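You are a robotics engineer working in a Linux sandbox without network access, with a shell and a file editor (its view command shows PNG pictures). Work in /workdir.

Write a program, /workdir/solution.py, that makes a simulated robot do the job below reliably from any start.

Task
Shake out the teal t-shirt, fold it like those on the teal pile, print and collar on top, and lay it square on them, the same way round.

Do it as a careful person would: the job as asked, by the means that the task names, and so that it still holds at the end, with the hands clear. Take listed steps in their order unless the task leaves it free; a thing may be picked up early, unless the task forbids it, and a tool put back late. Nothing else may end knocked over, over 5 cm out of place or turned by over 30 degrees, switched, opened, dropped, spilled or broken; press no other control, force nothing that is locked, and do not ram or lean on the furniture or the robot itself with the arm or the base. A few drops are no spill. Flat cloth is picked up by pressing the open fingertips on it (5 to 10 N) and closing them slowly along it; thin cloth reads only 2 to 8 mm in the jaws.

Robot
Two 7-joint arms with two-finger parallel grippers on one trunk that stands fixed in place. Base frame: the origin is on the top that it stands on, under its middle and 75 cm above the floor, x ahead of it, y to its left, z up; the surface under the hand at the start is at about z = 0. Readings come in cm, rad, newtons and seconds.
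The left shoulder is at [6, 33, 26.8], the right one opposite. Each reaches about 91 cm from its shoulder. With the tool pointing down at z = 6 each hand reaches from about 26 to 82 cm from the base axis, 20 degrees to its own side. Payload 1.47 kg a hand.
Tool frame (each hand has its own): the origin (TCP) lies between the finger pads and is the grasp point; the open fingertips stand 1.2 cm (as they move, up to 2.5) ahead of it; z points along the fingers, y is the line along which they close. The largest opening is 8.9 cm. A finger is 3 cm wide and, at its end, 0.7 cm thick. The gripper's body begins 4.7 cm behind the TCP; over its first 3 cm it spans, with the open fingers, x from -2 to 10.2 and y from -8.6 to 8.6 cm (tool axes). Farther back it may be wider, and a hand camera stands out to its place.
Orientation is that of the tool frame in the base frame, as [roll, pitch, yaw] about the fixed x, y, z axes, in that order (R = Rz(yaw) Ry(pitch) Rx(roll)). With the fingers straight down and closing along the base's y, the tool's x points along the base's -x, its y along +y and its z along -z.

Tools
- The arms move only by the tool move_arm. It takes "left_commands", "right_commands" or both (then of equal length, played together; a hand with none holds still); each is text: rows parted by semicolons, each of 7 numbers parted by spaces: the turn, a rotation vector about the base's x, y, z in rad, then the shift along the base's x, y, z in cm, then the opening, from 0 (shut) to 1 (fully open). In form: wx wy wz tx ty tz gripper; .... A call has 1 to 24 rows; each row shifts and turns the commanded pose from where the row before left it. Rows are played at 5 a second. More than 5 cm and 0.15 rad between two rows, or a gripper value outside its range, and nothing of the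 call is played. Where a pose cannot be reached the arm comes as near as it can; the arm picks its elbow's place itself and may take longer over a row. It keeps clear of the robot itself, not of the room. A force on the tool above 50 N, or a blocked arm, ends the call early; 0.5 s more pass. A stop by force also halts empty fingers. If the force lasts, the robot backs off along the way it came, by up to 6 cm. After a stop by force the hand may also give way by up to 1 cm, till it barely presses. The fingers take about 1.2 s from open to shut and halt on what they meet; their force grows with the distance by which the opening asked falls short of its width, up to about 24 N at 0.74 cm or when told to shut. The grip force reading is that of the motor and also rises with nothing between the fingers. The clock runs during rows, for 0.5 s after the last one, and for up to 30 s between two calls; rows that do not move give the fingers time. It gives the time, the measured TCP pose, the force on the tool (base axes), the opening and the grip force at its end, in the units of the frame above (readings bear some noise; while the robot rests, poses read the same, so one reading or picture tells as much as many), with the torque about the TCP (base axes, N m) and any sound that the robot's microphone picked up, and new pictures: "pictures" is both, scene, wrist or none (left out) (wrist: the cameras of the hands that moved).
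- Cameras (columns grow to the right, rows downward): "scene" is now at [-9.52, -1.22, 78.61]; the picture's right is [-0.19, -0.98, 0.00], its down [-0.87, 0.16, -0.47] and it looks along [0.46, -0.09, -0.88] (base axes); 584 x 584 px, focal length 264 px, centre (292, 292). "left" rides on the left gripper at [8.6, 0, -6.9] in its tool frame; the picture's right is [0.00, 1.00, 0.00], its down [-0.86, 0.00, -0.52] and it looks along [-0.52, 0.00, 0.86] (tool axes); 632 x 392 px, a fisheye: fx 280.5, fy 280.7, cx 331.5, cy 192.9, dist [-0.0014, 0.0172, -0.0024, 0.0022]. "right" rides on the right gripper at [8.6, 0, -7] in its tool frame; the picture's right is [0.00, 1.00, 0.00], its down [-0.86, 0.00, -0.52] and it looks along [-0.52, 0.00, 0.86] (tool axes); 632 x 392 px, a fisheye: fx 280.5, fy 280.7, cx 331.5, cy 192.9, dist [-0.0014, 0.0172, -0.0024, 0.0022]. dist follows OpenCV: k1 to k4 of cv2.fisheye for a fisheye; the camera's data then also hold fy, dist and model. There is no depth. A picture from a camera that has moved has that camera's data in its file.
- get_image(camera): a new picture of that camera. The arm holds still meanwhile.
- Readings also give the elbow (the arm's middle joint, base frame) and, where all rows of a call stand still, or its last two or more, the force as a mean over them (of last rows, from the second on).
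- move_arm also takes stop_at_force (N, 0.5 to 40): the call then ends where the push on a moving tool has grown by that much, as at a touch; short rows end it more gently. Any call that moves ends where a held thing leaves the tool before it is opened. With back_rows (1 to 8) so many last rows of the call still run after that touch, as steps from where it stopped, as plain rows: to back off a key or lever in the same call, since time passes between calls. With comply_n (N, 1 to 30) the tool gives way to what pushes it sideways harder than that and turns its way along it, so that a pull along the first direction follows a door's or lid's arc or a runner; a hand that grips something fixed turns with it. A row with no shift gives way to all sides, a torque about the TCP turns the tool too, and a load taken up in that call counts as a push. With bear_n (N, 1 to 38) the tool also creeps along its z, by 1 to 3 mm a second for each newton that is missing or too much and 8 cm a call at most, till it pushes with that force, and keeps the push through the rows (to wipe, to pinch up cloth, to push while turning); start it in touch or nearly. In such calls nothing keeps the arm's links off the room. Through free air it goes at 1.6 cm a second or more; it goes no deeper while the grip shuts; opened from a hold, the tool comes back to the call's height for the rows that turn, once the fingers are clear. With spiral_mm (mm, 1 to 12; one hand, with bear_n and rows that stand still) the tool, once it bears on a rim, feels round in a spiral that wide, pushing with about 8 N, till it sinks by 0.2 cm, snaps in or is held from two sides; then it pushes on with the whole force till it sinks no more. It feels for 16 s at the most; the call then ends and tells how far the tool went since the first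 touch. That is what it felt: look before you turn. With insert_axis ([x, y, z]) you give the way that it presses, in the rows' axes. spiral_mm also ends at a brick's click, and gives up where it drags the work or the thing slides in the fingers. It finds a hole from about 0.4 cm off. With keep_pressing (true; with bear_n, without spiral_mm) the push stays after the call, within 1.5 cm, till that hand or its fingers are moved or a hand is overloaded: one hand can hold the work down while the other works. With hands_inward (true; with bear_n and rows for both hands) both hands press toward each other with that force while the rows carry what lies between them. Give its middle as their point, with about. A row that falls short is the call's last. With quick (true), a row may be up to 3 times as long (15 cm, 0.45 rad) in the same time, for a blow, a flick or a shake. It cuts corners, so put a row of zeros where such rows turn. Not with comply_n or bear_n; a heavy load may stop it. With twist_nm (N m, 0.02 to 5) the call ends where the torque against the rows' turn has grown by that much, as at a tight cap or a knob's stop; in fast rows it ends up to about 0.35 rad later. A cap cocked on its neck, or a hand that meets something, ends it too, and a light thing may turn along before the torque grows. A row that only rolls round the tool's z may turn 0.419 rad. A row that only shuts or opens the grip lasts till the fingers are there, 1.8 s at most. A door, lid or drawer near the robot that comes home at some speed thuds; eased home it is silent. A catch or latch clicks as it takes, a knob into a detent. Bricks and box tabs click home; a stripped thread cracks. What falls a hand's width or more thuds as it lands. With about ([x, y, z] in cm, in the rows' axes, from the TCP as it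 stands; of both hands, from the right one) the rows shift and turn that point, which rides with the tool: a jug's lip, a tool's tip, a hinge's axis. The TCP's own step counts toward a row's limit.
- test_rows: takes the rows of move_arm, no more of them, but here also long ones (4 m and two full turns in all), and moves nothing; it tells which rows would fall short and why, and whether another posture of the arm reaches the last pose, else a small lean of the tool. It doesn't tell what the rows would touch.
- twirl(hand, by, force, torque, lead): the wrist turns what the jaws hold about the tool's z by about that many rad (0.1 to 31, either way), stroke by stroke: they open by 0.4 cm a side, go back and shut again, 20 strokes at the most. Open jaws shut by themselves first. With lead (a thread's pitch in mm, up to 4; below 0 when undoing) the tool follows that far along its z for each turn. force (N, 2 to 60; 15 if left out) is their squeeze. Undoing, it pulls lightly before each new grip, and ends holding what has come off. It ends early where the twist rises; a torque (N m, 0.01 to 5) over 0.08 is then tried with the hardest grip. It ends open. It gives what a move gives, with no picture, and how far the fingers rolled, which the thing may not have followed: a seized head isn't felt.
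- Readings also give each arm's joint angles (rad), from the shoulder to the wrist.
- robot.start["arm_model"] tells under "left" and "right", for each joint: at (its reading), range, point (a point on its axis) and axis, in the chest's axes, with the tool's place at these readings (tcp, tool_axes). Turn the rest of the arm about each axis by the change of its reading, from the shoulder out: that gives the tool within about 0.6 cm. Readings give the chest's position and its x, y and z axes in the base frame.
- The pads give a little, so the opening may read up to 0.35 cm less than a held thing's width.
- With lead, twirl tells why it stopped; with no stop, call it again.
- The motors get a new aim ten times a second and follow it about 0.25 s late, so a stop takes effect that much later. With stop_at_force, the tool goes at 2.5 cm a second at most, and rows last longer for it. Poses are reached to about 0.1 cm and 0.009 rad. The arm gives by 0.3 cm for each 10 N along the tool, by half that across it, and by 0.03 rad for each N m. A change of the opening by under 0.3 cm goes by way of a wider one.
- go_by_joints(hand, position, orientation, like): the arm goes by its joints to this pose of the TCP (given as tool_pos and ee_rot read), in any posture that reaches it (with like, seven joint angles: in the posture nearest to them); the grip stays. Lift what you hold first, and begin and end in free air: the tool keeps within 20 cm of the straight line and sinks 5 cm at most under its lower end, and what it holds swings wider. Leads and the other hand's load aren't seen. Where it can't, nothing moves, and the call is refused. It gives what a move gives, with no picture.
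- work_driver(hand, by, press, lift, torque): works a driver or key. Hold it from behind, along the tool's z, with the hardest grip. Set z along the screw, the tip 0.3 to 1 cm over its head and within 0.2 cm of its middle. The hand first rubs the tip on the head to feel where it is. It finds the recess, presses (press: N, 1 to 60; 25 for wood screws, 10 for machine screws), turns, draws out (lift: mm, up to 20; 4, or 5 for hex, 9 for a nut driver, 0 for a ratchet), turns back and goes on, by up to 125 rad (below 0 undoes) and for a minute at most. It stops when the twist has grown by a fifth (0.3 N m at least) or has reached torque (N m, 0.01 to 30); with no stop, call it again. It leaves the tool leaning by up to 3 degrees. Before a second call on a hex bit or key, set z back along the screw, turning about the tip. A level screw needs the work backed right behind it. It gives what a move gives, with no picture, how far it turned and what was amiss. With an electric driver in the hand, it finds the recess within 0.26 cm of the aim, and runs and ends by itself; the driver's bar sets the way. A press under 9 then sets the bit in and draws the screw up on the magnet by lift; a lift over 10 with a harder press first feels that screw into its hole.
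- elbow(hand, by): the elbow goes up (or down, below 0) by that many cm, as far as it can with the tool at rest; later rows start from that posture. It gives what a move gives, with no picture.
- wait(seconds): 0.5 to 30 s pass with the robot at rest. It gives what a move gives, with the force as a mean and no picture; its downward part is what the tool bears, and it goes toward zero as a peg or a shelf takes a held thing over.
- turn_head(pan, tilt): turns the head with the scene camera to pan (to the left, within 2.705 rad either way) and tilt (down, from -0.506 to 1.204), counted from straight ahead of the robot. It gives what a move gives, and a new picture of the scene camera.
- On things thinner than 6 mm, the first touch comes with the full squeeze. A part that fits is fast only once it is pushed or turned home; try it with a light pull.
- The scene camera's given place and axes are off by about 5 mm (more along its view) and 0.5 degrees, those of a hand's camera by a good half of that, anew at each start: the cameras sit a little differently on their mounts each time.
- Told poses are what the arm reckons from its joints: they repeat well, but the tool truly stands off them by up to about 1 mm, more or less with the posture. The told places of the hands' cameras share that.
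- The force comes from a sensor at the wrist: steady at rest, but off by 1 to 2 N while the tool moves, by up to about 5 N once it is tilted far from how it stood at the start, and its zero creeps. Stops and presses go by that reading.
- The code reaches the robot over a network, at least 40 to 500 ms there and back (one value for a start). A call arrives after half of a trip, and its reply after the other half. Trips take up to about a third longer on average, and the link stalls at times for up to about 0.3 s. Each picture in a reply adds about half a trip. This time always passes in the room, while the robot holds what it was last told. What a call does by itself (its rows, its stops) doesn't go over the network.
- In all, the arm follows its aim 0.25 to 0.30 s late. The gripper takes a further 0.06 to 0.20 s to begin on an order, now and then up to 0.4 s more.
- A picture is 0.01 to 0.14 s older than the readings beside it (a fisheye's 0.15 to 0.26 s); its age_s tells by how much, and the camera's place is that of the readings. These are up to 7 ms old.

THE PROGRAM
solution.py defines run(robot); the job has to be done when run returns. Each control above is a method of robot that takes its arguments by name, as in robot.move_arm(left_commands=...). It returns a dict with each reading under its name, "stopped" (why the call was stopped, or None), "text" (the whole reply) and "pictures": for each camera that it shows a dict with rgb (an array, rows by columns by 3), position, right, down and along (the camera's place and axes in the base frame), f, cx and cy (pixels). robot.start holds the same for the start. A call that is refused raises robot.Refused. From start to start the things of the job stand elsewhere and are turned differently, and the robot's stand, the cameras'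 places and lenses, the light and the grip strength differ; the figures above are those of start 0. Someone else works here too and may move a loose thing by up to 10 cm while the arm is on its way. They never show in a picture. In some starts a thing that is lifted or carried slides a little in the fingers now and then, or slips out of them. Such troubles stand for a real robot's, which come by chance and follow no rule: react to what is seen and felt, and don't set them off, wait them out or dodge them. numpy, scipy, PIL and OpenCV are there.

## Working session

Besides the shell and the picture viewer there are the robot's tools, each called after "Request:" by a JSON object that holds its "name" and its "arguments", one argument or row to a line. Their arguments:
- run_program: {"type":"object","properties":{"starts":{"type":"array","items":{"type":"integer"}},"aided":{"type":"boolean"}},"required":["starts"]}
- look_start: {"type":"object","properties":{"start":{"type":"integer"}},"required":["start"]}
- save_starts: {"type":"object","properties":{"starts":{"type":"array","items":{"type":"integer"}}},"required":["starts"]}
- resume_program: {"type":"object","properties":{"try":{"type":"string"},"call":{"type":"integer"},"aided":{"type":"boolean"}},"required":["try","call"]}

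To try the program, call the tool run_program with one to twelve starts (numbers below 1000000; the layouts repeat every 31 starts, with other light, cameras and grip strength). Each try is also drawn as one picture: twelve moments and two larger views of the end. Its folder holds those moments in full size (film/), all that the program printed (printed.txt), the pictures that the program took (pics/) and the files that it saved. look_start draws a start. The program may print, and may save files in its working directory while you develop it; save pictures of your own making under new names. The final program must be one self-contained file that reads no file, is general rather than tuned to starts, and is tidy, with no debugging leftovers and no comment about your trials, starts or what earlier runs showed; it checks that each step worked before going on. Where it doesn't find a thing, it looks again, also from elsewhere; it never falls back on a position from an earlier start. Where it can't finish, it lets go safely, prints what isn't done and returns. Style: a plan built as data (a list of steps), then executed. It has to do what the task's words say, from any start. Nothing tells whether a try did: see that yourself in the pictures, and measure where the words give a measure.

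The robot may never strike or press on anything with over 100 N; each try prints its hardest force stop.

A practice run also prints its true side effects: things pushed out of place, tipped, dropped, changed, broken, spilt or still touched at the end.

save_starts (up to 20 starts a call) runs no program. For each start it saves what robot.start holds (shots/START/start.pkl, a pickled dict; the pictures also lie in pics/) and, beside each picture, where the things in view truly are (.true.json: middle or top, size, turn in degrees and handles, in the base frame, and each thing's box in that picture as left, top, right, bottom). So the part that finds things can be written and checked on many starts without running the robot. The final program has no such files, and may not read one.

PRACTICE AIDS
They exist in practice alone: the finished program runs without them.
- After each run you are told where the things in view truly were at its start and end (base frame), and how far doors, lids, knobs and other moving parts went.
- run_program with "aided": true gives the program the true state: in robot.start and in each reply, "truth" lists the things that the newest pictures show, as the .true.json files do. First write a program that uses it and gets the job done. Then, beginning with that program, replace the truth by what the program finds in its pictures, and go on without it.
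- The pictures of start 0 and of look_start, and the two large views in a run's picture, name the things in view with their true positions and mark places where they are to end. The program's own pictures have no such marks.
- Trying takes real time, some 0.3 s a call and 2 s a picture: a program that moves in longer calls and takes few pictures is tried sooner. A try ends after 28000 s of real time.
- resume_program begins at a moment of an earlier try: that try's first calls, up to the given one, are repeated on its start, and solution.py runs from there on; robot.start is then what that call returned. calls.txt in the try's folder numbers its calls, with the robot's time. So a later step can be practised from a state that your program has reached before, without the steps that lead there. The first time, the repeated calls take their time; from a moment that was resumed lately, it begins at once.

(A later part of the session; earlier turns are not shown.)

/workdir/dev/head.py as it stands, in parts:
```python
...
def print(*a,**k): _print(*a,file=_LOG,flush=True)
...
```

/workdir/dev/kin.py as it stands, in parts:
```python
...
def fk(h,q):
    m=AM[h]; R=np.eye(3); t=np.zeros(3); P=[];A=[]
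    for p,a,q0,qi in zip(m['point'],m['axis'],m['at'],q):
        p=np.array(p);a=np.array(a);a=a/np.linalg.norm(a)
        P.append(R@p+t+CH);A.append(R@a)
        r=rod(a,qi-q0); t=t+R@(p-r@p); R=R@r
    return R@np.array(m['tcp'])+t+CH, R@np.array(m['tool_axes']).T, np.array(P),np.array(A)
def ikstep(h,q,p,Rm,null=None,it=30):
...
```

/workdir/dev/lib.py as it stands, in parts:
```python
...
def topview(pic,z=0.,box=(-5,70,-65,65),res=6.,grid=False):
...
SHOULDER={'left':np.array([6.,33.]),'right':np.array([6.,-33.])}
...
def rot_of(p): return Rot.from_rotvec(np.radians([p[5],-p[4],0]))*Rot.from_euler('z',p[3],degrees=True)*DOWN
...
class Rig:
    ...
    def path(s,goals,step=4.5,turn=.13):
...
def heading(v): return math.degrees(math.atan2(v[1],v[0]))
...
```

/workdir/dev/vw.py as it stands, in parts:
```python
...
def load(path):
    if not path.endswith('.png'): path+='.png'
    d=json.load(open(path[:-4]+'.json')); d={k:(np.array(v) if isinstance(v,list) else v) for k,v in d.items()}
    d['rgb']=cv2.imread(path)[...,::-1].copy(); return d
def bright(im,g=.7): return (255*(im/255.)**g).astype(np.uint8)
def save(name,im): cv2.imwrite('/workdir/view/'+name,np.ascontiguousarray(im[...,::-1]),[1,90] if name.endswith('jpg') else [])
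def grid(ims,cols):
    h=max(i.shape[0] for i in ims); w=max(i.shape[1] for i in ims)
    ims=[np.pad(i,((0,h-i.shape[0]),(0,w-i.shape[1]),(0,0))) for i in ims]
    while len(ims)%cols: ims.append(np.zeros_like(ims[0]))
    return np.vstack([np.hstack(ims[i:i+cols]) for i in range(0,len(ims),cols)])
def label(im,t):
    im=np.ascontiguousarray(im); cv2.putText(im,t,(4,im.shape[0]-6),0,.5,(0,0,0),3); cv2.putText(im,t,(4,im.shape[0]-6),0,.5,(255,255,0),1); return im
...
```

View /workdir/runs/011_start5/film.png

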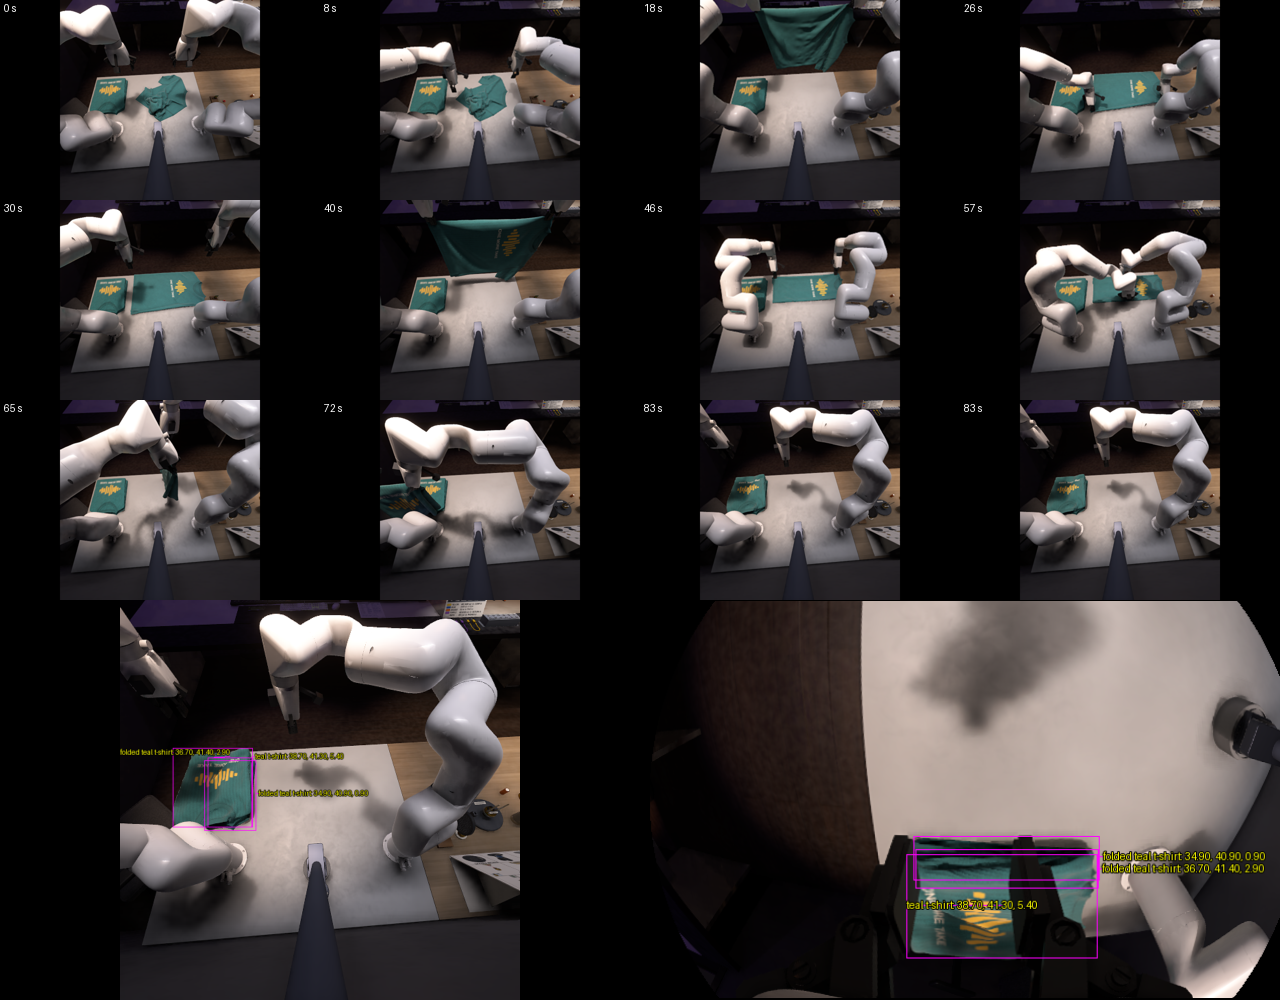

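```bash
cd /workdir; cat runs/011_start5/printed.txt; cat runs/011_start5/calls.txt | cut -c1-150; ls runs/011_start5/film; cat > /tmp/a.py <<'E'
import sys; sys.path.insert(0,'/workdir/dev')
from vw import *
ims=[]
for s in (1,2,3,5):
    fs=sorted(glob.glob(f'/workdir/runs/011_start{s}/pics/*_left.png'))
    p=load(fs[-1]); y=p['position'][1]
    ims.append(label(bright(topview(p,4.5,(10,62,y-26,y+26),11,grid=True)),str(s)))
save('v.jpg',grid(ims,2))
E
python3 /tmp/a.py
```

```text
1 2.5 s go_by_joints
2 8.0 s go_by_joints
3 8.2 s get_image
4 8.5 s get_image
5 10.5 s move_arm
6 13.2 s move_arm
7 18.3 s move_arm
8 21.0 s move_arm
9 26.0 s move_arm
10 27.5 s move_arm
11 30.0 s move_arm
12 33.1 s move_arm
13 36.2 s move_arm
14 39.9 s move_arm
15 42.9 s move_arm
16 46.4 s move_arm
17 47.8 s move_arm
18 52.3 s move_arm
19 57.4 s move_arm
20 61.3 s move_arm
21 65.3 s move_arm
22 68.8 s move_arm
23 72.1 s move_arm
24 76.9 s move_arm
25 78.6 s move_arm
26 82.5 s move_arm
00_0s.png
01_8s.png
02_18s.png
03_26s.png
04_30s.png
05_40s.png
06_46s.png
07_57s.png
08_65s.png
09_72s.png
10_83s.png
11_83s.png
```

View /workdir/view/v.jpg

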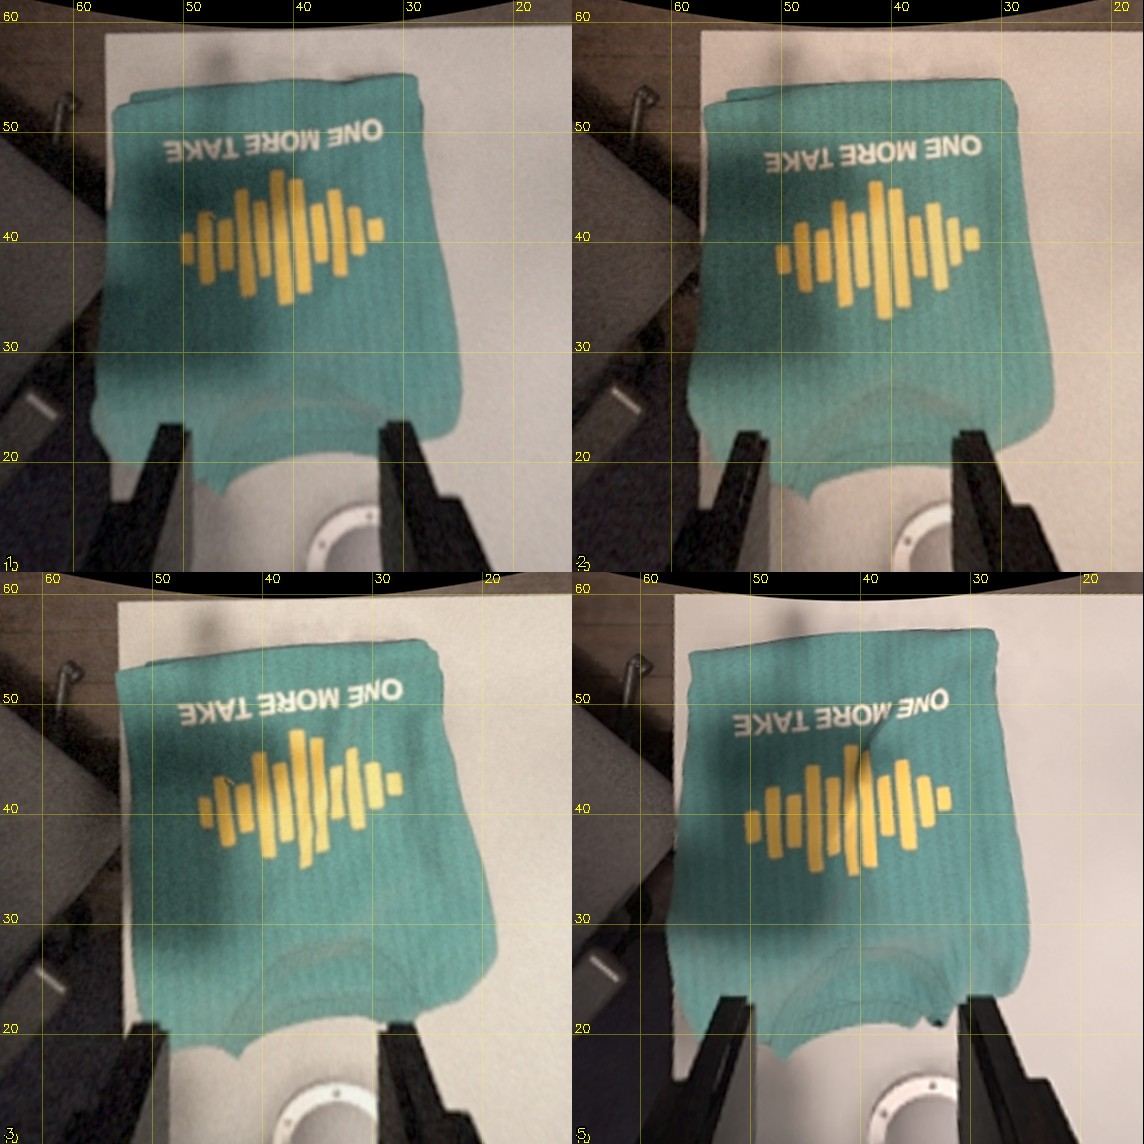

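```bash
cd /workdir; cat > /tmp/a.py <<'E'
import sys; sys.path.insert(0,'/workdir/dev')
from vw import *
ims=[]
for s in (1,5):
    d=f'/workdir/runs/011_start{s}'
    for n in ('028_left','028_right','030_left','030_right'):
        ims.append(label(bright(load(f'{d}/pics/{n}')['rgb'],.55),f'{s} {n}'))
save('v.jpg',grid(ims,2))
ims=[]
for s in (1,2,5):
    d=f'/workdir/runs/011_start{s}'
    for n in ('028_scene','030_scene','031_scene'):
        im=load(f'{d}/pics/{n}')['rgb']
        ims.append(label(bright(im,.55)[60:460,:420],f'{s} {n}'))
save('w.jpg',grid(ims,3))
E
python3 /tmp/a.py; python3 -c "import mujoco" ; python3 -c "import numba"; which gcc g++ cc clang; nproc
```

```text
2Traceback (most recent call last):
  File "/tmp/a.py", line 13, in <module>
    im=load(f'{d}/pics/{n}')['rgb']
       ~~~~^^^^^^^^^^^^^^^^^
  File "/workdir/dev/vw.py", line 6, in load
    d=json.load(open(path[:-4]+'.json')); d={k:(np.array(v) if isinstance(v,list) else v) for k,v in d.items()}
                ~~~~^^^^^^^^^^^^^^^^^^^
FileNotFoundError: [Errno 2] No such file or directory: '/workdir/runs/011_start2/pics/031_scene.json'
Traceback (most recent call last):
  File "<string>", line 1, in <module>
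    import numba
ModuleNotFoundError: No module named 'numba'
which: no gcc in (/usr/local/sbin:/usr/local/bin:/usr/sbin:/usr/bin:/sbin:/bin)
which: no g++ in (/usr/local/sbin:/usr/local/bin:/usr/sbin:/usr/bin:/sbin:/bin)
which: no cc in (/usr/local/sbin:/usr/local/bin:/usr/sbin:/usr/bin:/sbin:/bin)
which: no clang in (/usr/local/sbin:/usr/local/bin:/usr/sbin:/usr/bin:/sbin:/bin)
```

View /workdir/view/v.jpg

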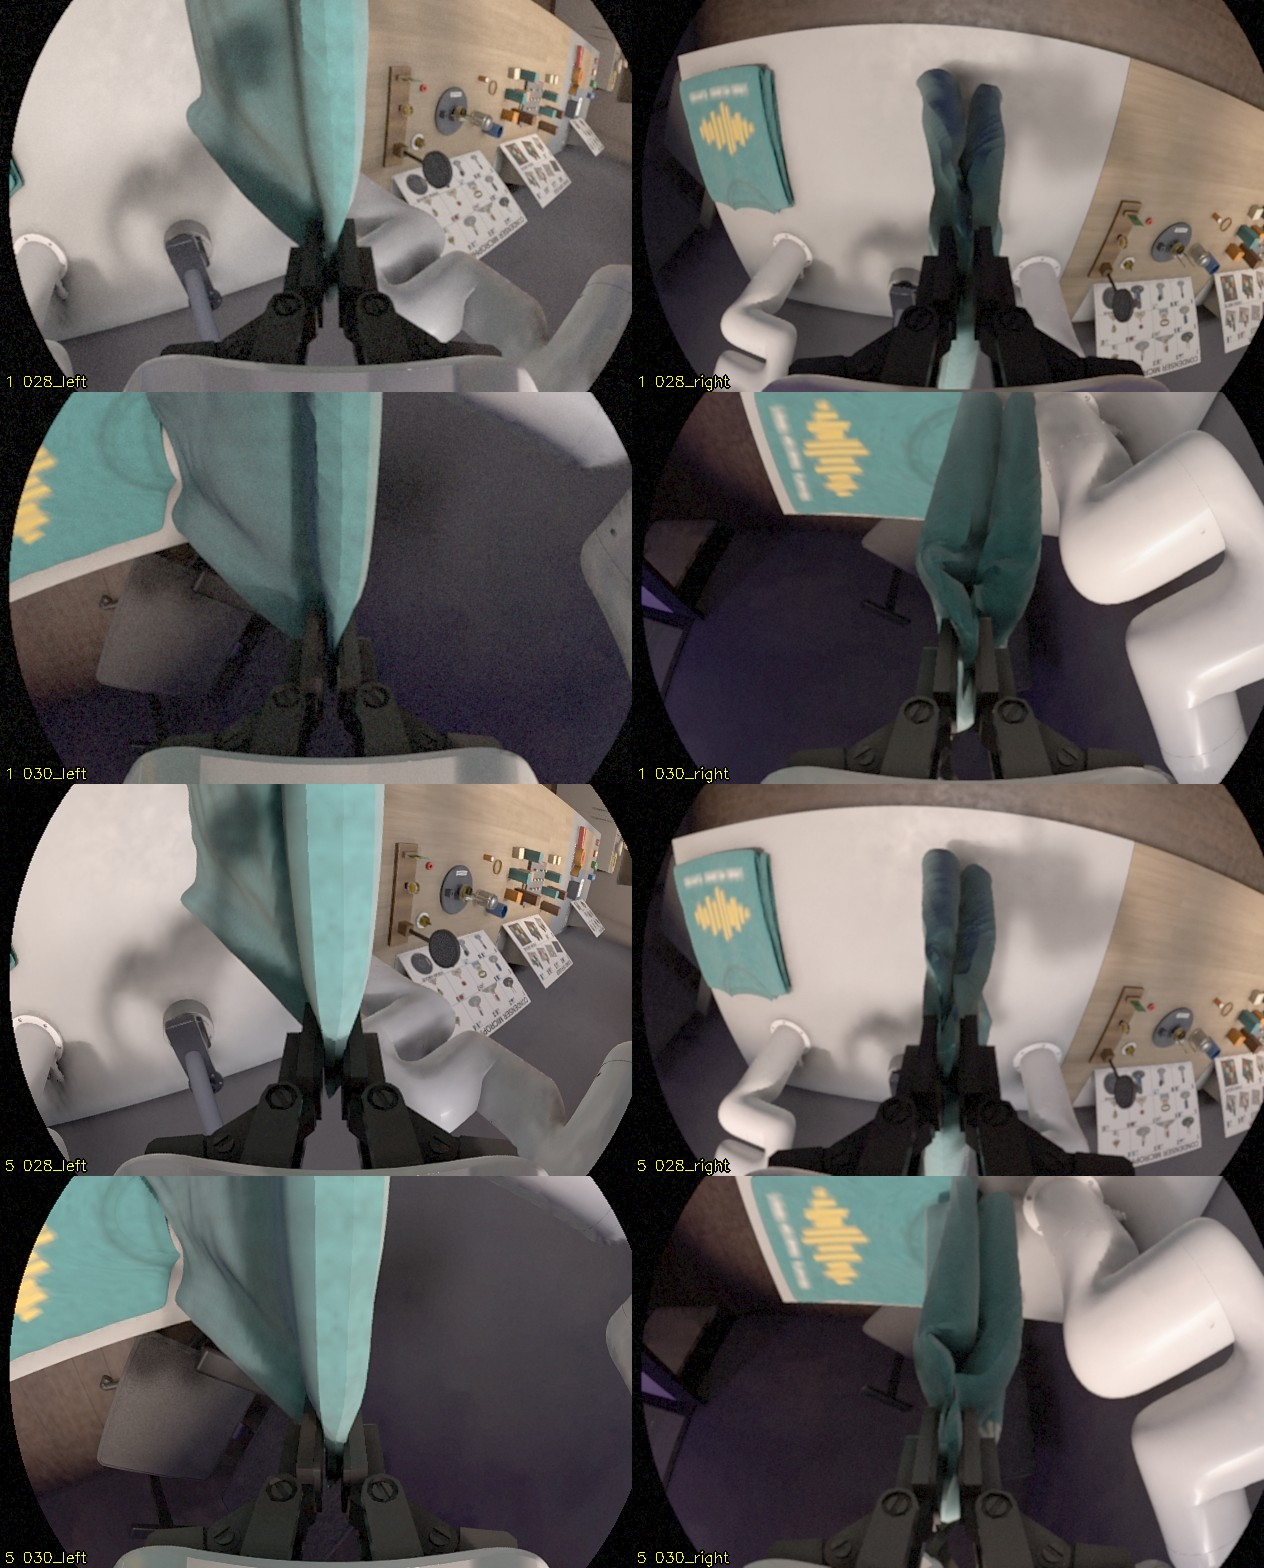

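View /workdir/view/w.jpg

```text
The path /workdir/view/w.jpg does not exist. Please provide a valid path.
```

```bash
python3 -c "import mujoco; print(mujoco.__version__)"; python3 -m pip list 2>/dev/null | head -80; free -g
```

```text
3.10.0
               total        used        free      shared  buff/cache   available
Mem:               3           0           3           0           0           3
Swap:              0           0           0
```

```bash
cd /workdir; cat > /tmp/a.py <<'E'
import sys; sys.path.insert(0,'/workdir/dev')
from vw import *
ims=[]
for s in (1,5):
    d=f'/workdir/runs/011_start{s}'
    ims.append(label(bright(topview(load(f'{d}/pics/015_right'),.3,(10,66,-60,10),8,grid=True)),f'{s}'))
    ims.append(label(cv2.resize(bright(load(f'{d}/pics/019_scene')['rgb'])[:300,100:500],None,fx=1.4,fy=1.4),f'{s}'))
    ims.append(label(bright(topview(load(f'{d}/pics/024_right'),.6,(10,66,-50,30),7,grid=True)),f'{s}'))
save('v.jpg',grid(ims,3))
E
python3 /tmp/a.py; cat dev/kin.py; python3 - <<'E'
import pickle
s=pickle.load(open('/workdir/shots/0/start.pkl','rb'))
for h in ('left','right'):
    m=s['arm_model'][h]
    print(m if not isinstance(m,dict) else {k:(v if k!='joints' else [j['range'] for j in v]) for k,v in m.items()})
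print(s.keys())
E
cat shots/0/pics/000_scene.true.json | head -c 3000
```

```text
import numpy as np, pickle, math
from scipy.spatial.transform import Rotation as Rot
AM=pickle.load(open('/workdir/shots/0/start.pkl','rb'))['arm_model']
CH=np.array([0,0,26.8])
def rod(a,t):
    K=np.array([[0,-a[2],a[1]],[a[2],0,-a[0]],[-a[1],a[0],0]]); return np.eye(3)+math.sin(t)*K+(1-math.cos(t))*K@K
def fk(h,q):
    m=AM[h]; R=np.eye(3); t=np.zeros(3); P=[];A=[]
    for p,a,q0,qi in zip(m['point'],m['axis'],m['at'],q):
        p=np.array(p);a=np.array(a);a=a/np.linalg.norm(a)
        P.append(R@p+t+CH);A.append(R@a)
        r=rod(a,qi-q0); t=t+R@(p-r@p); R=R@r
    return R@np.array(m['tcp'])+t+CH, R@np.array(m['tool_axes']).T, np.array(P),np.array(A)
def ikstep(h,q,p,Rm,null=None,it=30):
    q=np.array(q,float); rg=np.array(AM[h]['range'])
    for _ in range(it):
        x,R,P,A=fk(h,q)
        e=np.r_[(p-x)/100,Rot.from_matrix(Rm@R.T).as_rotvec()]
        J=np.vstack([np.cross(A,(x-P)/100).T,A.T])
        Ji=J.T@np.linalg.inv(J@J.T+1e-5*np.eye(6))
        d=Ji@e
        if null is not None: d+=(np.eye(7)-Ji@J)@null(q)
        q=np.clip(q+d*min(1,.3/(np.abs(d).max()+1e-9)),rg[:,0],rg[:,1])
        if np.abs(e).max()<1e-4 and (null is None or np.abs(d).max()<1e-3): break
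    x,R,P,A=fk(h,q)
    return q,np.linalg.norm(p-x)
{'at': [1.32209, -0.32463, -0.92066, 2.07083, -0.26826, 1.28229, -2.63562], 'range': [[-3.05433, 3.05433], [-2.02458, 2.05949], [-3.05433, 3.05433], [-0.05236, 3.15905], [-3.05433, 3.05433], [-1.65806, 3.10669], [-3.05433, 3.05433]], 'point': [[6.0, 33.0, 0.0], [6.0, 33.0, 0.0], [3.7, 42.06, 27.77], [8.49, 40.17, 28.79], [40.07, 25.03, 26.19], [40.07, 25.03, 26.19], [46.72, 21.36, 16.49]], 'axis': [[0.0, 0.0, -1.0], [0.9692, 0.2461, 0.0], [0.0785, -0.3092, -0.9477], [0.401, 0.8802, -0.2539], [-0.8386, 0.4643, 0.2849], [0.4843, 0.8749, 0.0001], [0.0003, -0.0003, 1.0]], 'slides': [False, False, False, False, False, False, False], 'tcp': [46.71, 21.36, 1.51], 'tool_axes': [[-1.0, -0.0004, 0.0003], [-0.0004, 1.0, 0.0003], [-0.0003, 0.0003, -1.0]]}
{'at': [0.99972, -0.43686, -0.36233, 2.21098, -0.15516, 1.34425, -2.4377], 'range': [[-3.05433, 3.05433], [-2.02458, 2.05949], [-3.05433, 3.05433], [-0.05236, 3.15905], [-3.05433, 3.05433], [-1.65806, 3.10669], [-3.05433, 3.05433]], 'point': [[6.0, -33.0, 0.0], [6.0, -33.0, 0.0], [-0.7, -43.43, 26.55], [3.27, -40.69, 28.63], [30.8, -18.89, 28.42], [30.8, -18.89, 28.42], [36.6, -13.97, 18.72]], 'axis': [[0.0, 0.0, 1.0], [-0.8413, 0.5405, 0.0], [-0.2287, -0.356, 0.9061], [-0.6131, 0.7756, 0.15], [0.743, 0.6307, -0.224], [-0.6472, 0.7623, -0.0006], [0.0009, 0.0, -1.0]], 'slides': [False, False, False, False, False, False, False], 'tcp': [36.61, -13.97, 3.74], 'tool_axes': [[-1.0, 0.0, -0.0009], [0.0, 1.0, 0.0], [0.0009, 0.0, -1.0]]}
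dict_keys(['stopped', 'text', 'time_s', 'left_tool_pos', 'left_ee_rot', 'left_force', 'left_moment', 'left_width', 'left_gripper_force', 'left_joint angles', 'left_elbow', 'right_tool_pos', 'right_ee_rot', 'right_force', 'right_moment', 'right_width', 'right_gripper_force', 'right_joint angles', 'right_elbow', 'chest position', 'chest axes', 'head pan, tilt', 'pictures', 'arm_model'])
{"time_s": 0.0, "things": [{"name": "teal t-shirt", "centre": [28.2, -5.0, 2.1], "corners": [[52.7, -23.7, 0.5], [31.6, 18.3, 0.2], [8.4, -0.9, 0.2], [32.3, -30.9, 0.2]], "top_z": 11.7, "own_corners": [[20.6, -2.0, 0.2], [31.6, 18.3, 0.2], [49.4, -16.7, 1.8], [11.9, 2.9, 0.3]], "lies_open": 0.4, "neck": [25.8, -26.5, 0.2], "box": [208, 235, 353, 362]}, {"name": "folded teal t-shirt", "centre": [36.6, 41.4, 2.9], "size": [28.6, 37.2, 2.0], "yaw": 91.0, "tilt": 0, "foot_top_z": [2.0, 3.9], "box": [78, 250, 177, 354]}, {"name": "folded teal t-shirt", "centre": [34.9, 40.9, 0.9], "size": [28.6, 37.2, 2.0], "yaw": 89.0, "tilt": 0, "foot_top_z": [-0.4, 2.2], "box": [119, 255, 181, 357]}]}
```

View /workdir/view/v.jpg

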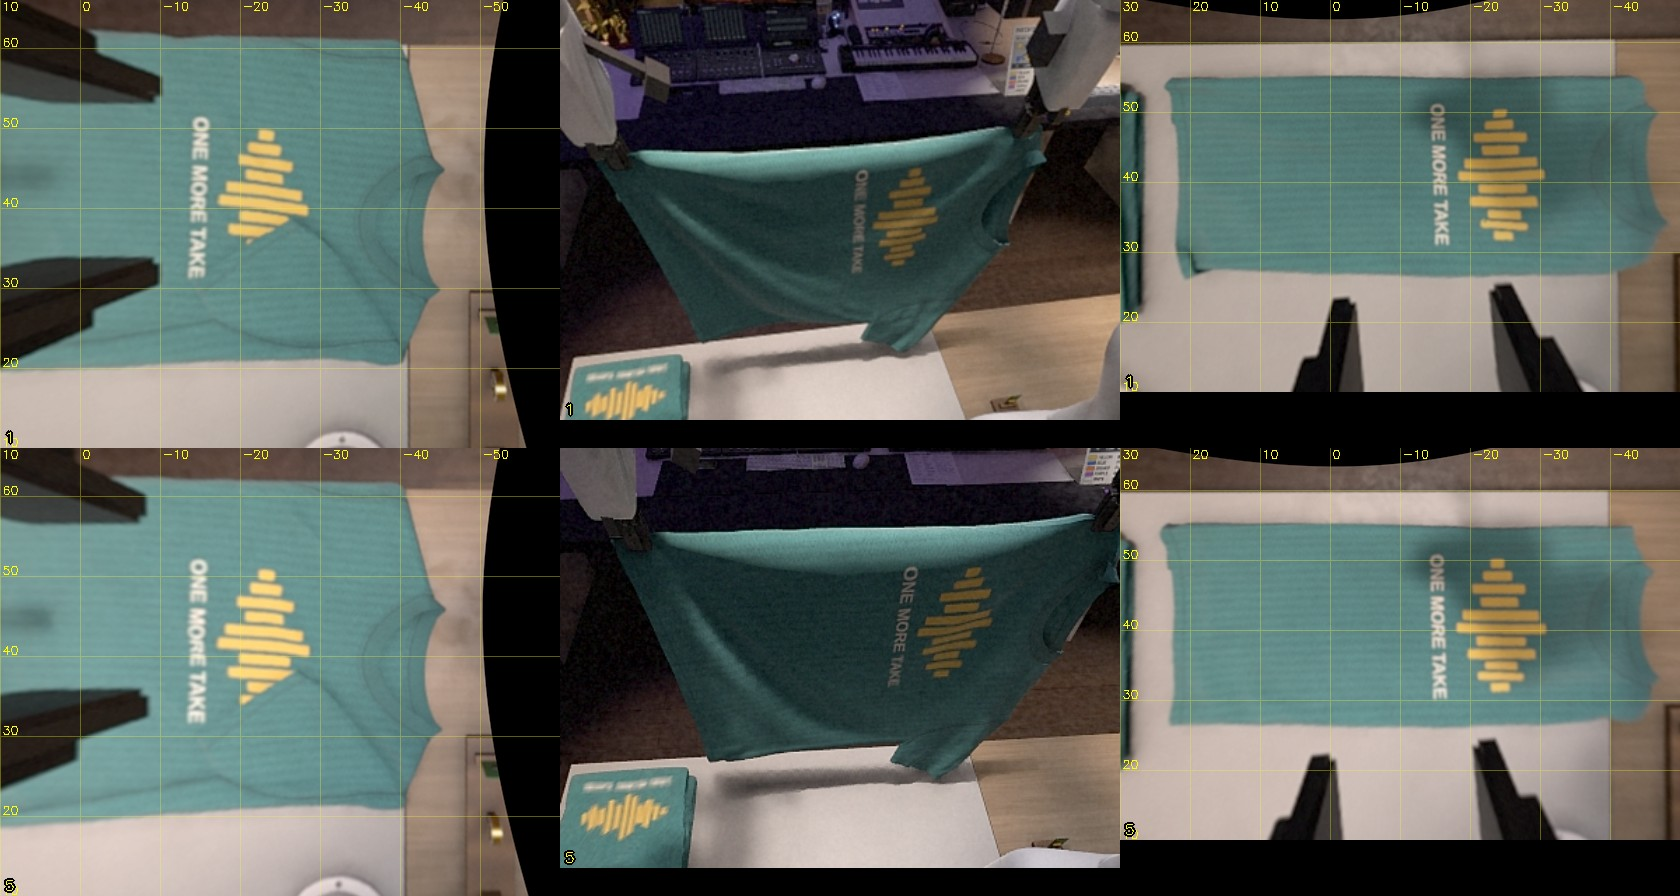

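```bash
mkdir -p /workdir/dev/cloth; cd /workdir/dev/cloth; cat > m.py <<'E'
import numpy as np, mujoco, cv2, time, sys
from scipy.spatial import Delaunay
OUT=np.array([(0,1.7),(7.5,0),(21.8,5.5),(35,17.5),(26.5,29.5),(22.3,25.5),(22.3,68)],float)
POLY=np.vstack([OUT,OUT[:0:-1]*[-1,1]])
def mesh(h=2.5):
    pts=[]
    for a,b in zip(POLY,np.roll(POLY,-1,0)):
        n=max(1,round(np.linalg.norm(b-a)/h)); pts+=[a+(b-a)*k/n for k in range(n)]
    c=POLY.astype(np.float32); hh=44.6/round(44.6/h)
    for t in np.arange(-20,21)*hh:
        for s in 68-np.arange(1,40)*h:
            if cv2.pointPolygonTest(c,(float(t),float(s)),True)>h*.55: pts.append((t,s))
    pts=np.array(pts); tri=Delaunay(pts+np.random.RandomState(0).randn(*pts.shape)*1e-3).simplices
    ar=lambda t:abs(np.linalg.det(pts[t[1:]]-pts[t[0]]))/2
    tri=np.array([t for t in tri if cv2.pointPolygonTest(c,tuple(map(float,pts[t].mean(0))),True)>.1 and ar(t)>.3])
    return pts,tri
class Sim:
    def __init__(s,young=2e3,h=2.5,mass=.15,dt=.002,rad=.0018,fr=.8,pile=None):
        s.uv,s.tri=mesh(h); n=len(s.uv); s.n=n
        P=np.c_[s.uv/100,np.zeros(n)]
        box=f'<geom type="box" pos="{pile[0]/100} {pile[1]/100} .019" size=".135 .172 .02" friction="{fr}"/>' if pile else ''
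        xml=f'''<mujoco><option timestep="{dt}" solver="CG" iterations="30" tolerance="1e-6" jacobian="sparse" integrator="Euler" density="1.2" viscosity="0"/><size memory="200M"/>
<worldbody><geom type="plane" size="2 2 .1" friction=".5"/>{box}
<flexcomp name="c" type="direct" dim="2" radius="{rad}" mass="{mass}" point="{' '.join(f'{v:.5f}' for v in P.ravel())}" element="{' '.join(map(str,s.tri.ravel()))}">
<edge equality="true" solref="{2*dt} 1" solimp=".98 .99 .001"/><elasticity young="{young}" poisson="0" thickness=".004" elastic2d="bend"/>
<contact selfcollide="auto" internal="false" condim="3" friction="{fr}" solref="{2.5*dt} 1" solimp=".95 .99 .0005"/></flexcomp></worldbody></mujoco>'''
        s.m=mujoco.MjModel.from_xml_string(xml); s.d=mujoco.MjData(s.m); s.P0=P; s.m.dof_damping[:]=mass/n*2.5
        s.held=[]; s.arm=s.m.dof_armature.copy()
    def X(s): return (s.P0+s.d.qpos.reshape(-1,3))*100
    def set(s,X): s.d.qpos[:]=(X/100-s.P0).ravel(); s.d.qvel[:]=0
    def grab(s,groups):
        s.held=[(g,s.X()[g]-c) for g,c in groups]; s.c=[np.array(c,float) for g,c in groups]
        s.m.dof_armature[:]=s.arm
        for g,_ in groups:
            for i in g: s.m.dof_armature[3*i:3*i+3]=1.
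    def move(s,goals,T):
        n=int(T/s.m.opt.timestep); c0=s.c if s.held else []
        q=s.d.qpos.reshape(-1,3); v=s.d.qvel.reshape(-1,3)
        for k in range(n):
            for (g,off),a,b in zip(s.held,c0,goals):
                b=np.array(b,float); q[g]=(a+(b-a)*k/n+off)/100-s.P0[g]; v[g]=(b-a)/100/T
            mujoco.mj_step(s.m,s.d)
        s.c=[np.array(b,float) for b in goals]
    def draw(s,ax=(0,1),sg=1,res=7,box=((-25,25),(-10,75))):
        X=s.X(); im=np.full((int((box[1][1]-box[1][0])*res),int((box[0][1]-box[0][0])*res),3),255,np.uint8); k=3-sum(ax)
        N=np.cross(X[s.tri[:,1]]-X[s.tri[:,0]],X[s.tri[:,2]]-X[s.tri[:,0]]); N/=np.linalg.norm(N,axis=1,keepdims=True)
        for i in np.argsort(sg*X[s.tri].mean(1)[:,k]):
            p=X[s.tri[i]][:,ax]; p=np.c_[(p[:,0]-box[0][0])*res,(box[1][1]-p[:,1])*res].astype(np.int32)
            b=.35+.65*abs(N[i,k])**2; col=np.array((200,200,40) if abs(s.uv[s.tri[i],0].mean())<22 else (60,160,240))*b
            cv2.fillConvexPoly(im,p,col.tolist()); cv2.polylines(im,[p],True,(col*.8).tolist())
        return im
def strip(uv,w0=13.7,w1=13.7):
    t,s_=uv.T; X=np.c_[t,s_,np.full(len(t),1.7)]
    for sg,z in ((1,.3),(-1,.9)):
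        a=np.array([sg*(w0-.1),0]); b=np.array([sg*(w1-.1),68]); d=(b-a)/np.linalg.norm(b-a); nrm=np.array([d[1],-d[0]])*sg
        r=(1.7-z)/2; e=(uv-a)@nrm+r; k=e>0; th=np.minimum(e[k]/r,np.pi)
        X[k,:2]=uv[k]+np.outer(-e[k]+r*np.sin(th)-np.maximum(e[k]-np.pi*r,0),nrm); X[k,2]=1.7-r+r*np.cos(th)
    return X
def widths(S,ss):
    X=S.X(); return [(round(X[np.abs(S.uv[:,1]-a)<1.3,0].min(),1),round(X[np.abs(S.uv[:,1]-a)<1.3,0].max(),1)) for a in ss]
def layers(S,c,rx=1.6,ry=1.3):
    X=S.X(); return np.where((np.abs(X[:,0]-c[0])<rx)&(np.abs(X[:,1]-c[1])<ry))[0]
def fmt(w): return ' '.join(f'{b-a:.1f}' for a,b in w)
if __name__=='__main__':
    young,ins,w0,w1=map(float,sys.argv[1:5]); t0=time.time()
    S=Sim(young); S.set(strip(S.uv,w0,w1)); S.move([],.6); ss=(7,15,25,36,50,66)
    print(sys.argv[1:],S.n,'strip',fmt(widths(S,ss)),'top',S.X()[:,2].max().round(1),round(time.time()-t0)); ims=[S.draw()]
    lo,hi=widths(S,[35.5])[0]; cs=[np.array([lo+ins,35.5,1]),np.array([hi-ins,35.5,1])]
    S.grab([(layers(S,c),c) for c in cs])
    S.move([c+[0,0,40] for c in cs],2.2); S.move([c+[0,0,40] for c in cs],.8)
    tips=[np.argmin(np.linalg.norm(S.uv-p,axis=1)) for p in ((35,17.5),(-35,17.5),(22.3,68),(-22.3,68))]
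    print(' hang',fmt(widths(S,ss)),S.X()[tips].round(1).tolist()); ims.append(S.draw((0,2),-1,box=((-25,25),(-10,75))));ims.append(S.draw((1,2),1,box=((20,50),(-10,75))))
    S.move([c+[0,0,36] for c in cs],.3); S.move([c+[0,33,3] for c in cs],2.6); S.grab([]); S.move([],.5)
    print(' laid',fmt(widths(S,ss)),'top',S.X()[:,2].max().round(1),round(time.time()-t0)); ims.append(S.draw())
    cv2.imwrite('/workdir/view/c_'+'_'.join(sys.argv[1:])+'.png',np.hstack(ims))
E
export OMP_NUM_THREADS=1; (timeout 500 python3 m.py 2e3 3 13.7 13.7 &  timeout 500 python3 m.py 1e4 3 13.7 13.7; wait)
```

```text
['1e4', '3', '13.7', '13.7'] 579 strip 25.2 25.5 25.9 26.1 26.5 26.7 top 2.3 1
 hang 29.1 27.6 25.1 26.1 23.2 23.5 [[4.5, 40.4, 15.1], [-5.7, 39.7, 14.2], [7.9, 47.3, 10.0], [-14.4, 47.5, 8.9]]
 laid 29.8 29.7 26.3 20.1 17.3 9.1 top 11.9 13
['2e3', '3', '13.7', '13.7'] 579 strip 25.4 25.7 25.7 25.7 25.8 26.0 top 2.1 2
 hang 28.9 26.5 22.6 23.0 25.1 21.7 [[6.7, 34.8, 19.3], [-8.7, 35.7, 13.7], [5.2, 43.6, 14.9], [-13.7, 41.8, 8.3]]
 laid 32.1 32.2 29.1 23.8 18.0 14.9 top 11.5 15
```

View /workdir/view/c_2e3_3_13.7_13.7.png

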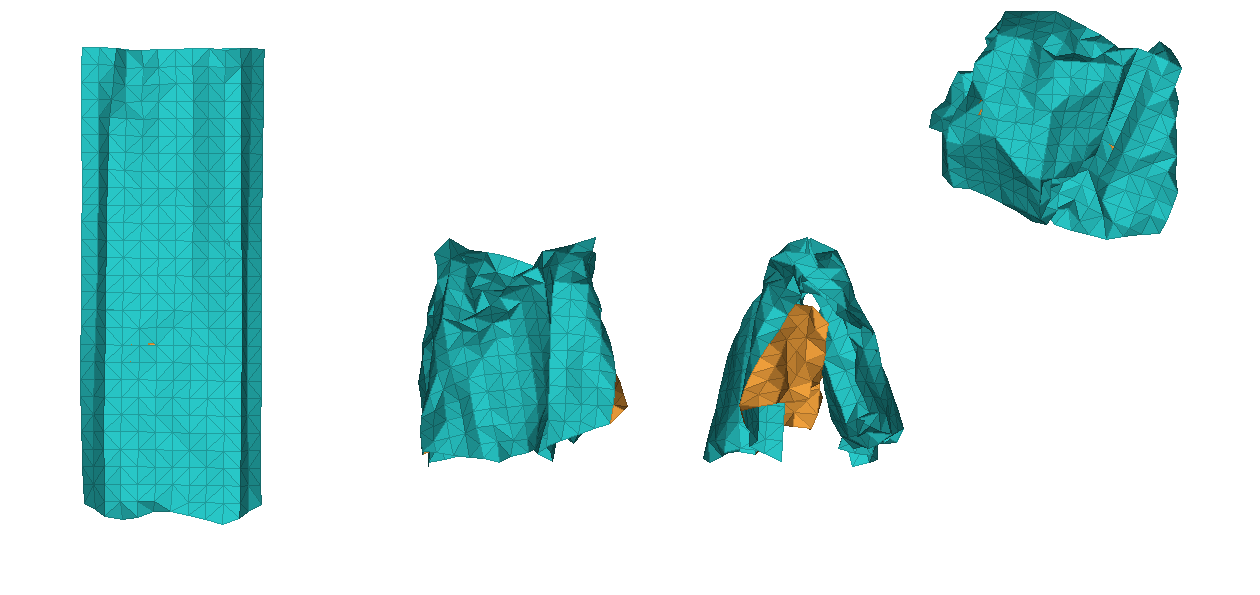

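View /workdir/view/c_1e4_3_13.7_13.7.png

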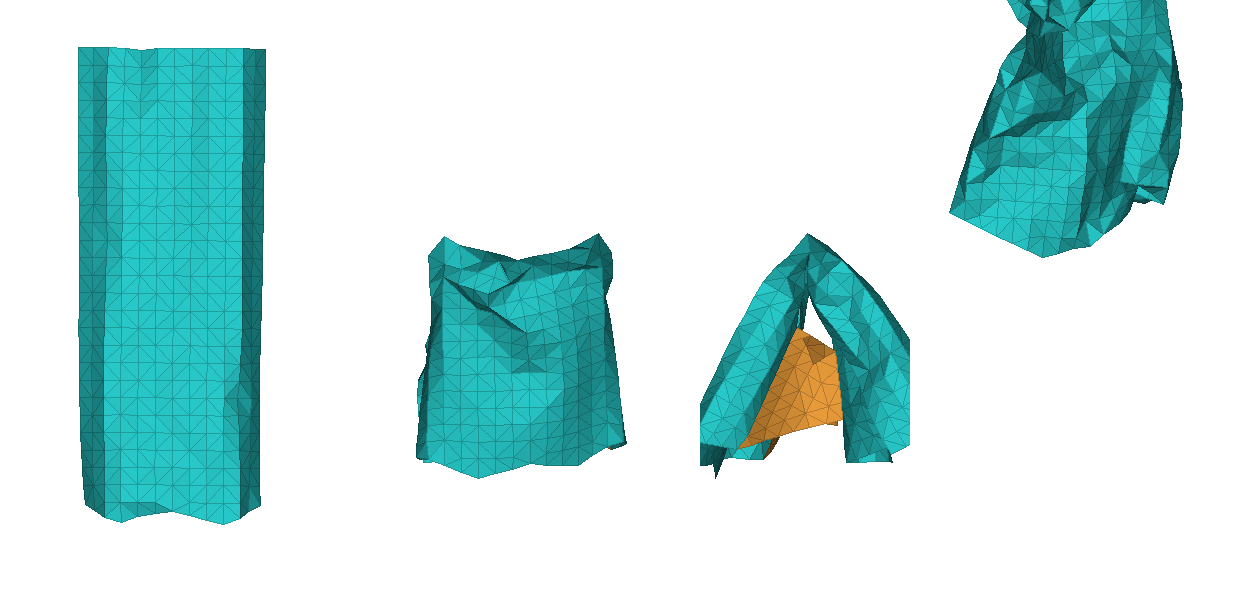

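```bash
cd /workdir/dev; cat > /tmp/k.py <<'E'
import sys; sys.path.insert(0,'/workdir/dev')
from kin import *; from lib import *
def sol(h,p):
    d=math.radians(heading(p[:2]-SHOULDER[h])); sg=1 if h=='right' else -1
    like=[sg*d,-.3,0,2.1,0,1.3,sg*(d-math.radians(p[3])+math.pi)]
    q,e=ikstep(h,like,p[:3],rot_of(p).as_matrix(),null=lambda q:np.array([0,0,-.3*q[2],0,0,0,0]),it=100); return q,e
def chain(h,q):
    x,R,Pn,A=fk(h,q); L=lambda a,b:np.linspace(a,b,12)
    return dict(fore=L(Pn[3],Pn[4]),wrist=L(Pn[4],x-R[:,2]*24.7),tool=L(x-R[:,2]*24.7,x-R[:,2]*8),cam=L(x+R@[7,0,-7],x+R@[7,0,-11]))
def gap(a,b):
    (qa,ea),(qb,eb)=sol('left',a),sol('right',b); A,B=chain('left',qa),chain('right',qb)
    ds=sorted((np.linalg.norm(A[i][:,None]-B[j][None],axis=2).min().round(1),i,j) for i in A for j in B)
    return f'short {ea:.1f} {eb:.1f} q4 {qa[3]:.2f} {qb[3]:.2f} q7 {qa[6]:.2f} {qb[6]:.2f} elx {fk("left",qa)[2][3][0]:.0f} '+' '.join(f'{d}:{i}/{j}' for d,i,j in ds[:4])
if __name__=='__main__':
  for y in (-10,-20):
    for D,l,r in ((22,0,0),(20,0,0),(18,10,10),(18,5,15),(15,15,15),(15,20,15),(15,10,20),(15,20,20),(13,20,20),(13,25,20)):
        print(y,D,l,r,gap(P((40.5-D/2,y),3.8,180,(l,0)),P((40.5+D/2,y),3.8,185,(-r,0))))
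  for D,l,r in ((23,(30,0),(30,31)),(15,(30,-15),(30,20)),(15,(30,-15),(35,20)),(15,(30,-15),(35,25)),(15,(35,-15),(40,20)),(15,(30,-10),(30,30)),(13,(30,-15),(35,25))):
    print(D,l,r,gap(P((53,41.4+D/2),8.8,90,l),P((53,41.4-D/2),8.8,95,r)))
  for D,l,r in ((23,(38,0),(38,25)),(15,(38,-15),(38,20)),(15,(38,-15),(38,25)),(15,(38,-15),(38,32)),(15,(38,-5),(38,32))):
   for x,z in ((20,42),(24,45)):
    print(x,z,D,l,r,gap(P((x,41.4+D/2),z,90,l),P((x,41.4-D/2),z,95,r)))
E
python3 /tmp/k.py
```

```text
-10 22 0 0 short 0.0 0.0 q4 2.16 2.08 q7 1.07 0.38 elx 13 12.7:tool/fore 12.7:wrist/fore 15.0:cam/tool 15.6:tool/wrist
-10 20 0 0 short 0.0 0.0 q4 2.14 2.12 q7 1.05 0.39 elx 14 11.5:tool/fore 11.5:wrist/fore 13.0:cam/tool 13.7:tool/wrist
-10 18 10 10 short 0.0 0.0 q4 2.20 1.99 q7 1.34 0.29 elx 13 13.7:cam/tool 15.7:tool/fore 15.7:wrist/fore 17.2:cam/fore
-10 18 5 15 short 0.0 0.0 q4 2.17 1.90 q7 1.18 0.26 elx 14 13.7:cam/tool 15.0:tool/fore 15.0:wrist/fore 18.4:cam/fore
-10 15 15 15 short 0.0 0.0 q4 2.19 1.96 q7 1.49 0.27 elx 14 12.2:cam/tool 16.6:tool/fore 16.6:wrist/fore 17.2:cam/fore
-10 15 20 15 short 0.0 0.0 q4 2.21 1.96 q7 1.68 0.27 elx 13 12.9:cam/tool 17.7:cam/fore 17.7:cam/wrist 18.5:tool/fore
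-10 15 10 20 short 0.0 0.0 q4 2.17 1.87 q7 1.31 0.24 elx 14 12.1:cam/tool 15.9:tool/fore 15.9:wrist/fore 18.1:cam/fore
-10 15 20 20 short 0.0 0.0 q4 2.21 1.87 q7 1.68 0.24 elx 13 13.6:cam/tool 19.0:cam/fore 19.1:cam/wrist 19.3:tool/fore
-10 13 20 20 short 0.0 0.0 q4 2.19 1.91 q7 1.65 0.25 elx 14 11.6:cam/tool 17.7:cam/fore 17.7:cam/wrist 18.3:tool/fore
-10 13 25 20 short 0.0 0.0 q4 2.20 1.91 q7 1.84 0.25 elx 14 12.5:cam/tool 18.4:cam/fore 18.4:cam/wrist 19.1:tool/tool
-20 22 0 0 short 0.0 0.0 q4 1.77 2.23 q7 1.15 0.19 elx 15 11.2:tool/fore 11.2:wrist/fore 14.8:tool/wrist 14.8:wrist/wrist
-20 20 0 0 short 0.0 0.0 q4 1.75 2.27 q7 1.14 0.20 elx 15 10.0:tool/fore 10.0:wrist/fore 12.9:tool/wrist 12.9:wrist/wrist
-20 18 10 10 short 0.0 0.0 q4 1.81 2.14 q7 1.36 0.13 elx 14 13.7:cam/tool 14.5:tool/fore 14.5:wrist/fore 16.9:cam/fore
-20 18 5 15 short 0.0 0.0 q4 1.77 2.05 q7 1.23 0.11 elx 15 13.7:cam/tool 13.9:tool/fore 13.9:wrist/fore 18.1:cam/fore
-20 15 15 15 short 0.0 0.0 q4 1.81 2.11 q7 1.46 0.12 elx 14 12.2:cam/tool 15.6:tool/fore 15.6:wrist/fore 16.9:cam/fore
-20 15 20 15 short 0.0 0.0 q4 1.83 2.11 q7 1.61 0.12 elx 14 12.9:cam/tool 17.4:cam/fore 17.4:cam/wrist 17.4:tool/fore
-20 15 10 20 short 0.0 0.0 q4 1.78 2.01 q7 1.33 0.10 elx 15 12.1:cam/tool 14.8:tool/fore 14.8:wrist/fore 17.9:cam/fore
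-20 15 20 20 short 0.0 0.0 q4 1.83 2.01 q7 1.61 0.10 elx 14 13.6:cam/tool 18.3:tool/fore 18.3:wrist/fore 18.8:cam/fore
-20 13 20 20 short 0.0 0.0 q4 1.81 2.06 q7 1.59 0.10 elx 14 11.6:cam/tool 17.2:tool/fore 17.2:wrist/fore 17.5:cam/fore
-20 13 25 20 short 0.0 0.0 q4 1.83 2.06 q7 1.73 0.10 elx 14 12.5:cam/tool 18.1:cam/fore 18.1:cam/wrist 19.1:tool/fore
23 (30, 0) (30, 31) short 0.0 0.0 q4 2.36 1.40 q7 -3.04 2.96 elx 16 19.9:cam/tool 25.6:fore/tool 25.6:wrist/tool 25.9:cam/cam
15 (30, -15) (30, 20) short 0.0 0.0 q4 2.35 0.98 q7 -3.02 2.82 elx 16 12.6:cam/tool 19.3:cam/cam 19.6:tool/tool 21.4:fore/tool
15 (30, -15) (35, 20) short 0.0 0.0 q4 2.35 1.02 q7 -3.02 3.00 elx 16 12.6:cam/tool 19.3:cam/cam 19.6:tool/tool 21.4:fore/tool
15 (30, -15) (35, 25) short 0.0 0.0 q4 2.35 1.11 q7 -3.02 3.05 elx 16 13.3:cam/tool 19.8:cam/cam 20.2:tool/tool 22.9:fore/tool
15 (35, -15) (40, 20) short 0.0 0.0 q4 2.37 1.06 q7 -3.05 3.05 elx 16 12.9:cam/tool 19.5:cam/cam 19.5:tool/tool 21.4:fore/tool
15 (30, -10) (30, 30) short 0.0 0.0 q4 2.38 1.17 q7 -3.01 2.87 elx 16 13.1:cam/tool 19.5:cam/cam 20.2:tool/tool 22.4:fore/tool
13 (30, -15) (35, 25) short 0.0 0.0 q4 2.36 1.04 q7 -3.01 3.04 elx 16 11.3:cam/tool 17.9:cam/cam 18.2:tool/tool 21.1:fore/tool
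20 42 23 (38, 0) (38, 25) short 0.0 0.0 q4 2.36 1.50 q7 -3.05 3.05 elx 5 4.8:fore/tool 7.5:fore/wrist 8.4:fore/fore 11.1:fore/cam
24 45 23 (38, 0) (38, 25) short 0.0 0.0 q4 2.27 1.40 q7 -2.91 3.05 elx 3 9.4:fore/tool 10.5:fore/wrist 12.4:fore/fore 15.7:fore/cam
20 42 15 (38, -15) (38, 20) short 0.0 0.0 q4 2.29 1.13 q7 -3.05 3.05 elx 8 2.9:fore/tool 5.6:fore/wrist 6.1:fore/fore 9.6:fore/cam
24 45 15 (38, -15) (38, 20) short 0.0 0.0 q4 2.21 0.99 q7 -2.88 3.05 elx 4 7.4:fore/tool 8.2:fore/wrist 9.4:fore/fore 12.5:cam/tool
20 42 15 (38, -15) (38, 25) short 0.0 0.0 q4 2.29 1.28 q7 -3.05 3.05 elx 8 2.5:fore/tool 5.4:fore/wrist 5.9:fore/fore 10.2:fore/cam
24 45 15 (38, -15) (38, 25) short 0.0 0.0 q4 2.21 1.17 q7 -2.88 3.05 elx 4 7.6:fore/tool 8.3:fore/wrist 9.5:fore/fore 13.1:cam/tool
20 42 15 (38, -15) (38, 32) short 0.0 0.0 q4 2.29 1.45 q7 -3.05 3.05 elx 8 2.4:fore/tool 4.9:fore/wrist 5.1:fore/fore 11.2:fore/cam
24 45 15 (38, -15) (38, 32) short 0.0 0.0 q4 2.21 1.36 q7 -2.88 3.05 elx 4 7.9:fore/tool 8.3:fore/wrist 9.8:fore/fore 14.0:cam/tool
20 42 15 (38, -5) (38, 32) short 0.0 0.0 q4 2.36 1.45 q7 -3.05 3.05 elx 7 3.3:fore/tool 5.6:fore/wrist 6.3:fore/fore 11.2:fore/cam
24 45 15 (38, -5) (38, 32) short 0.0 0.0 q4 2.29 1.36 q7 -2.84 3.05 elx 2 8.7:fore/tool 9.3:fore/wrist 11.6:fore/fore 12.6:cam/tool
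```

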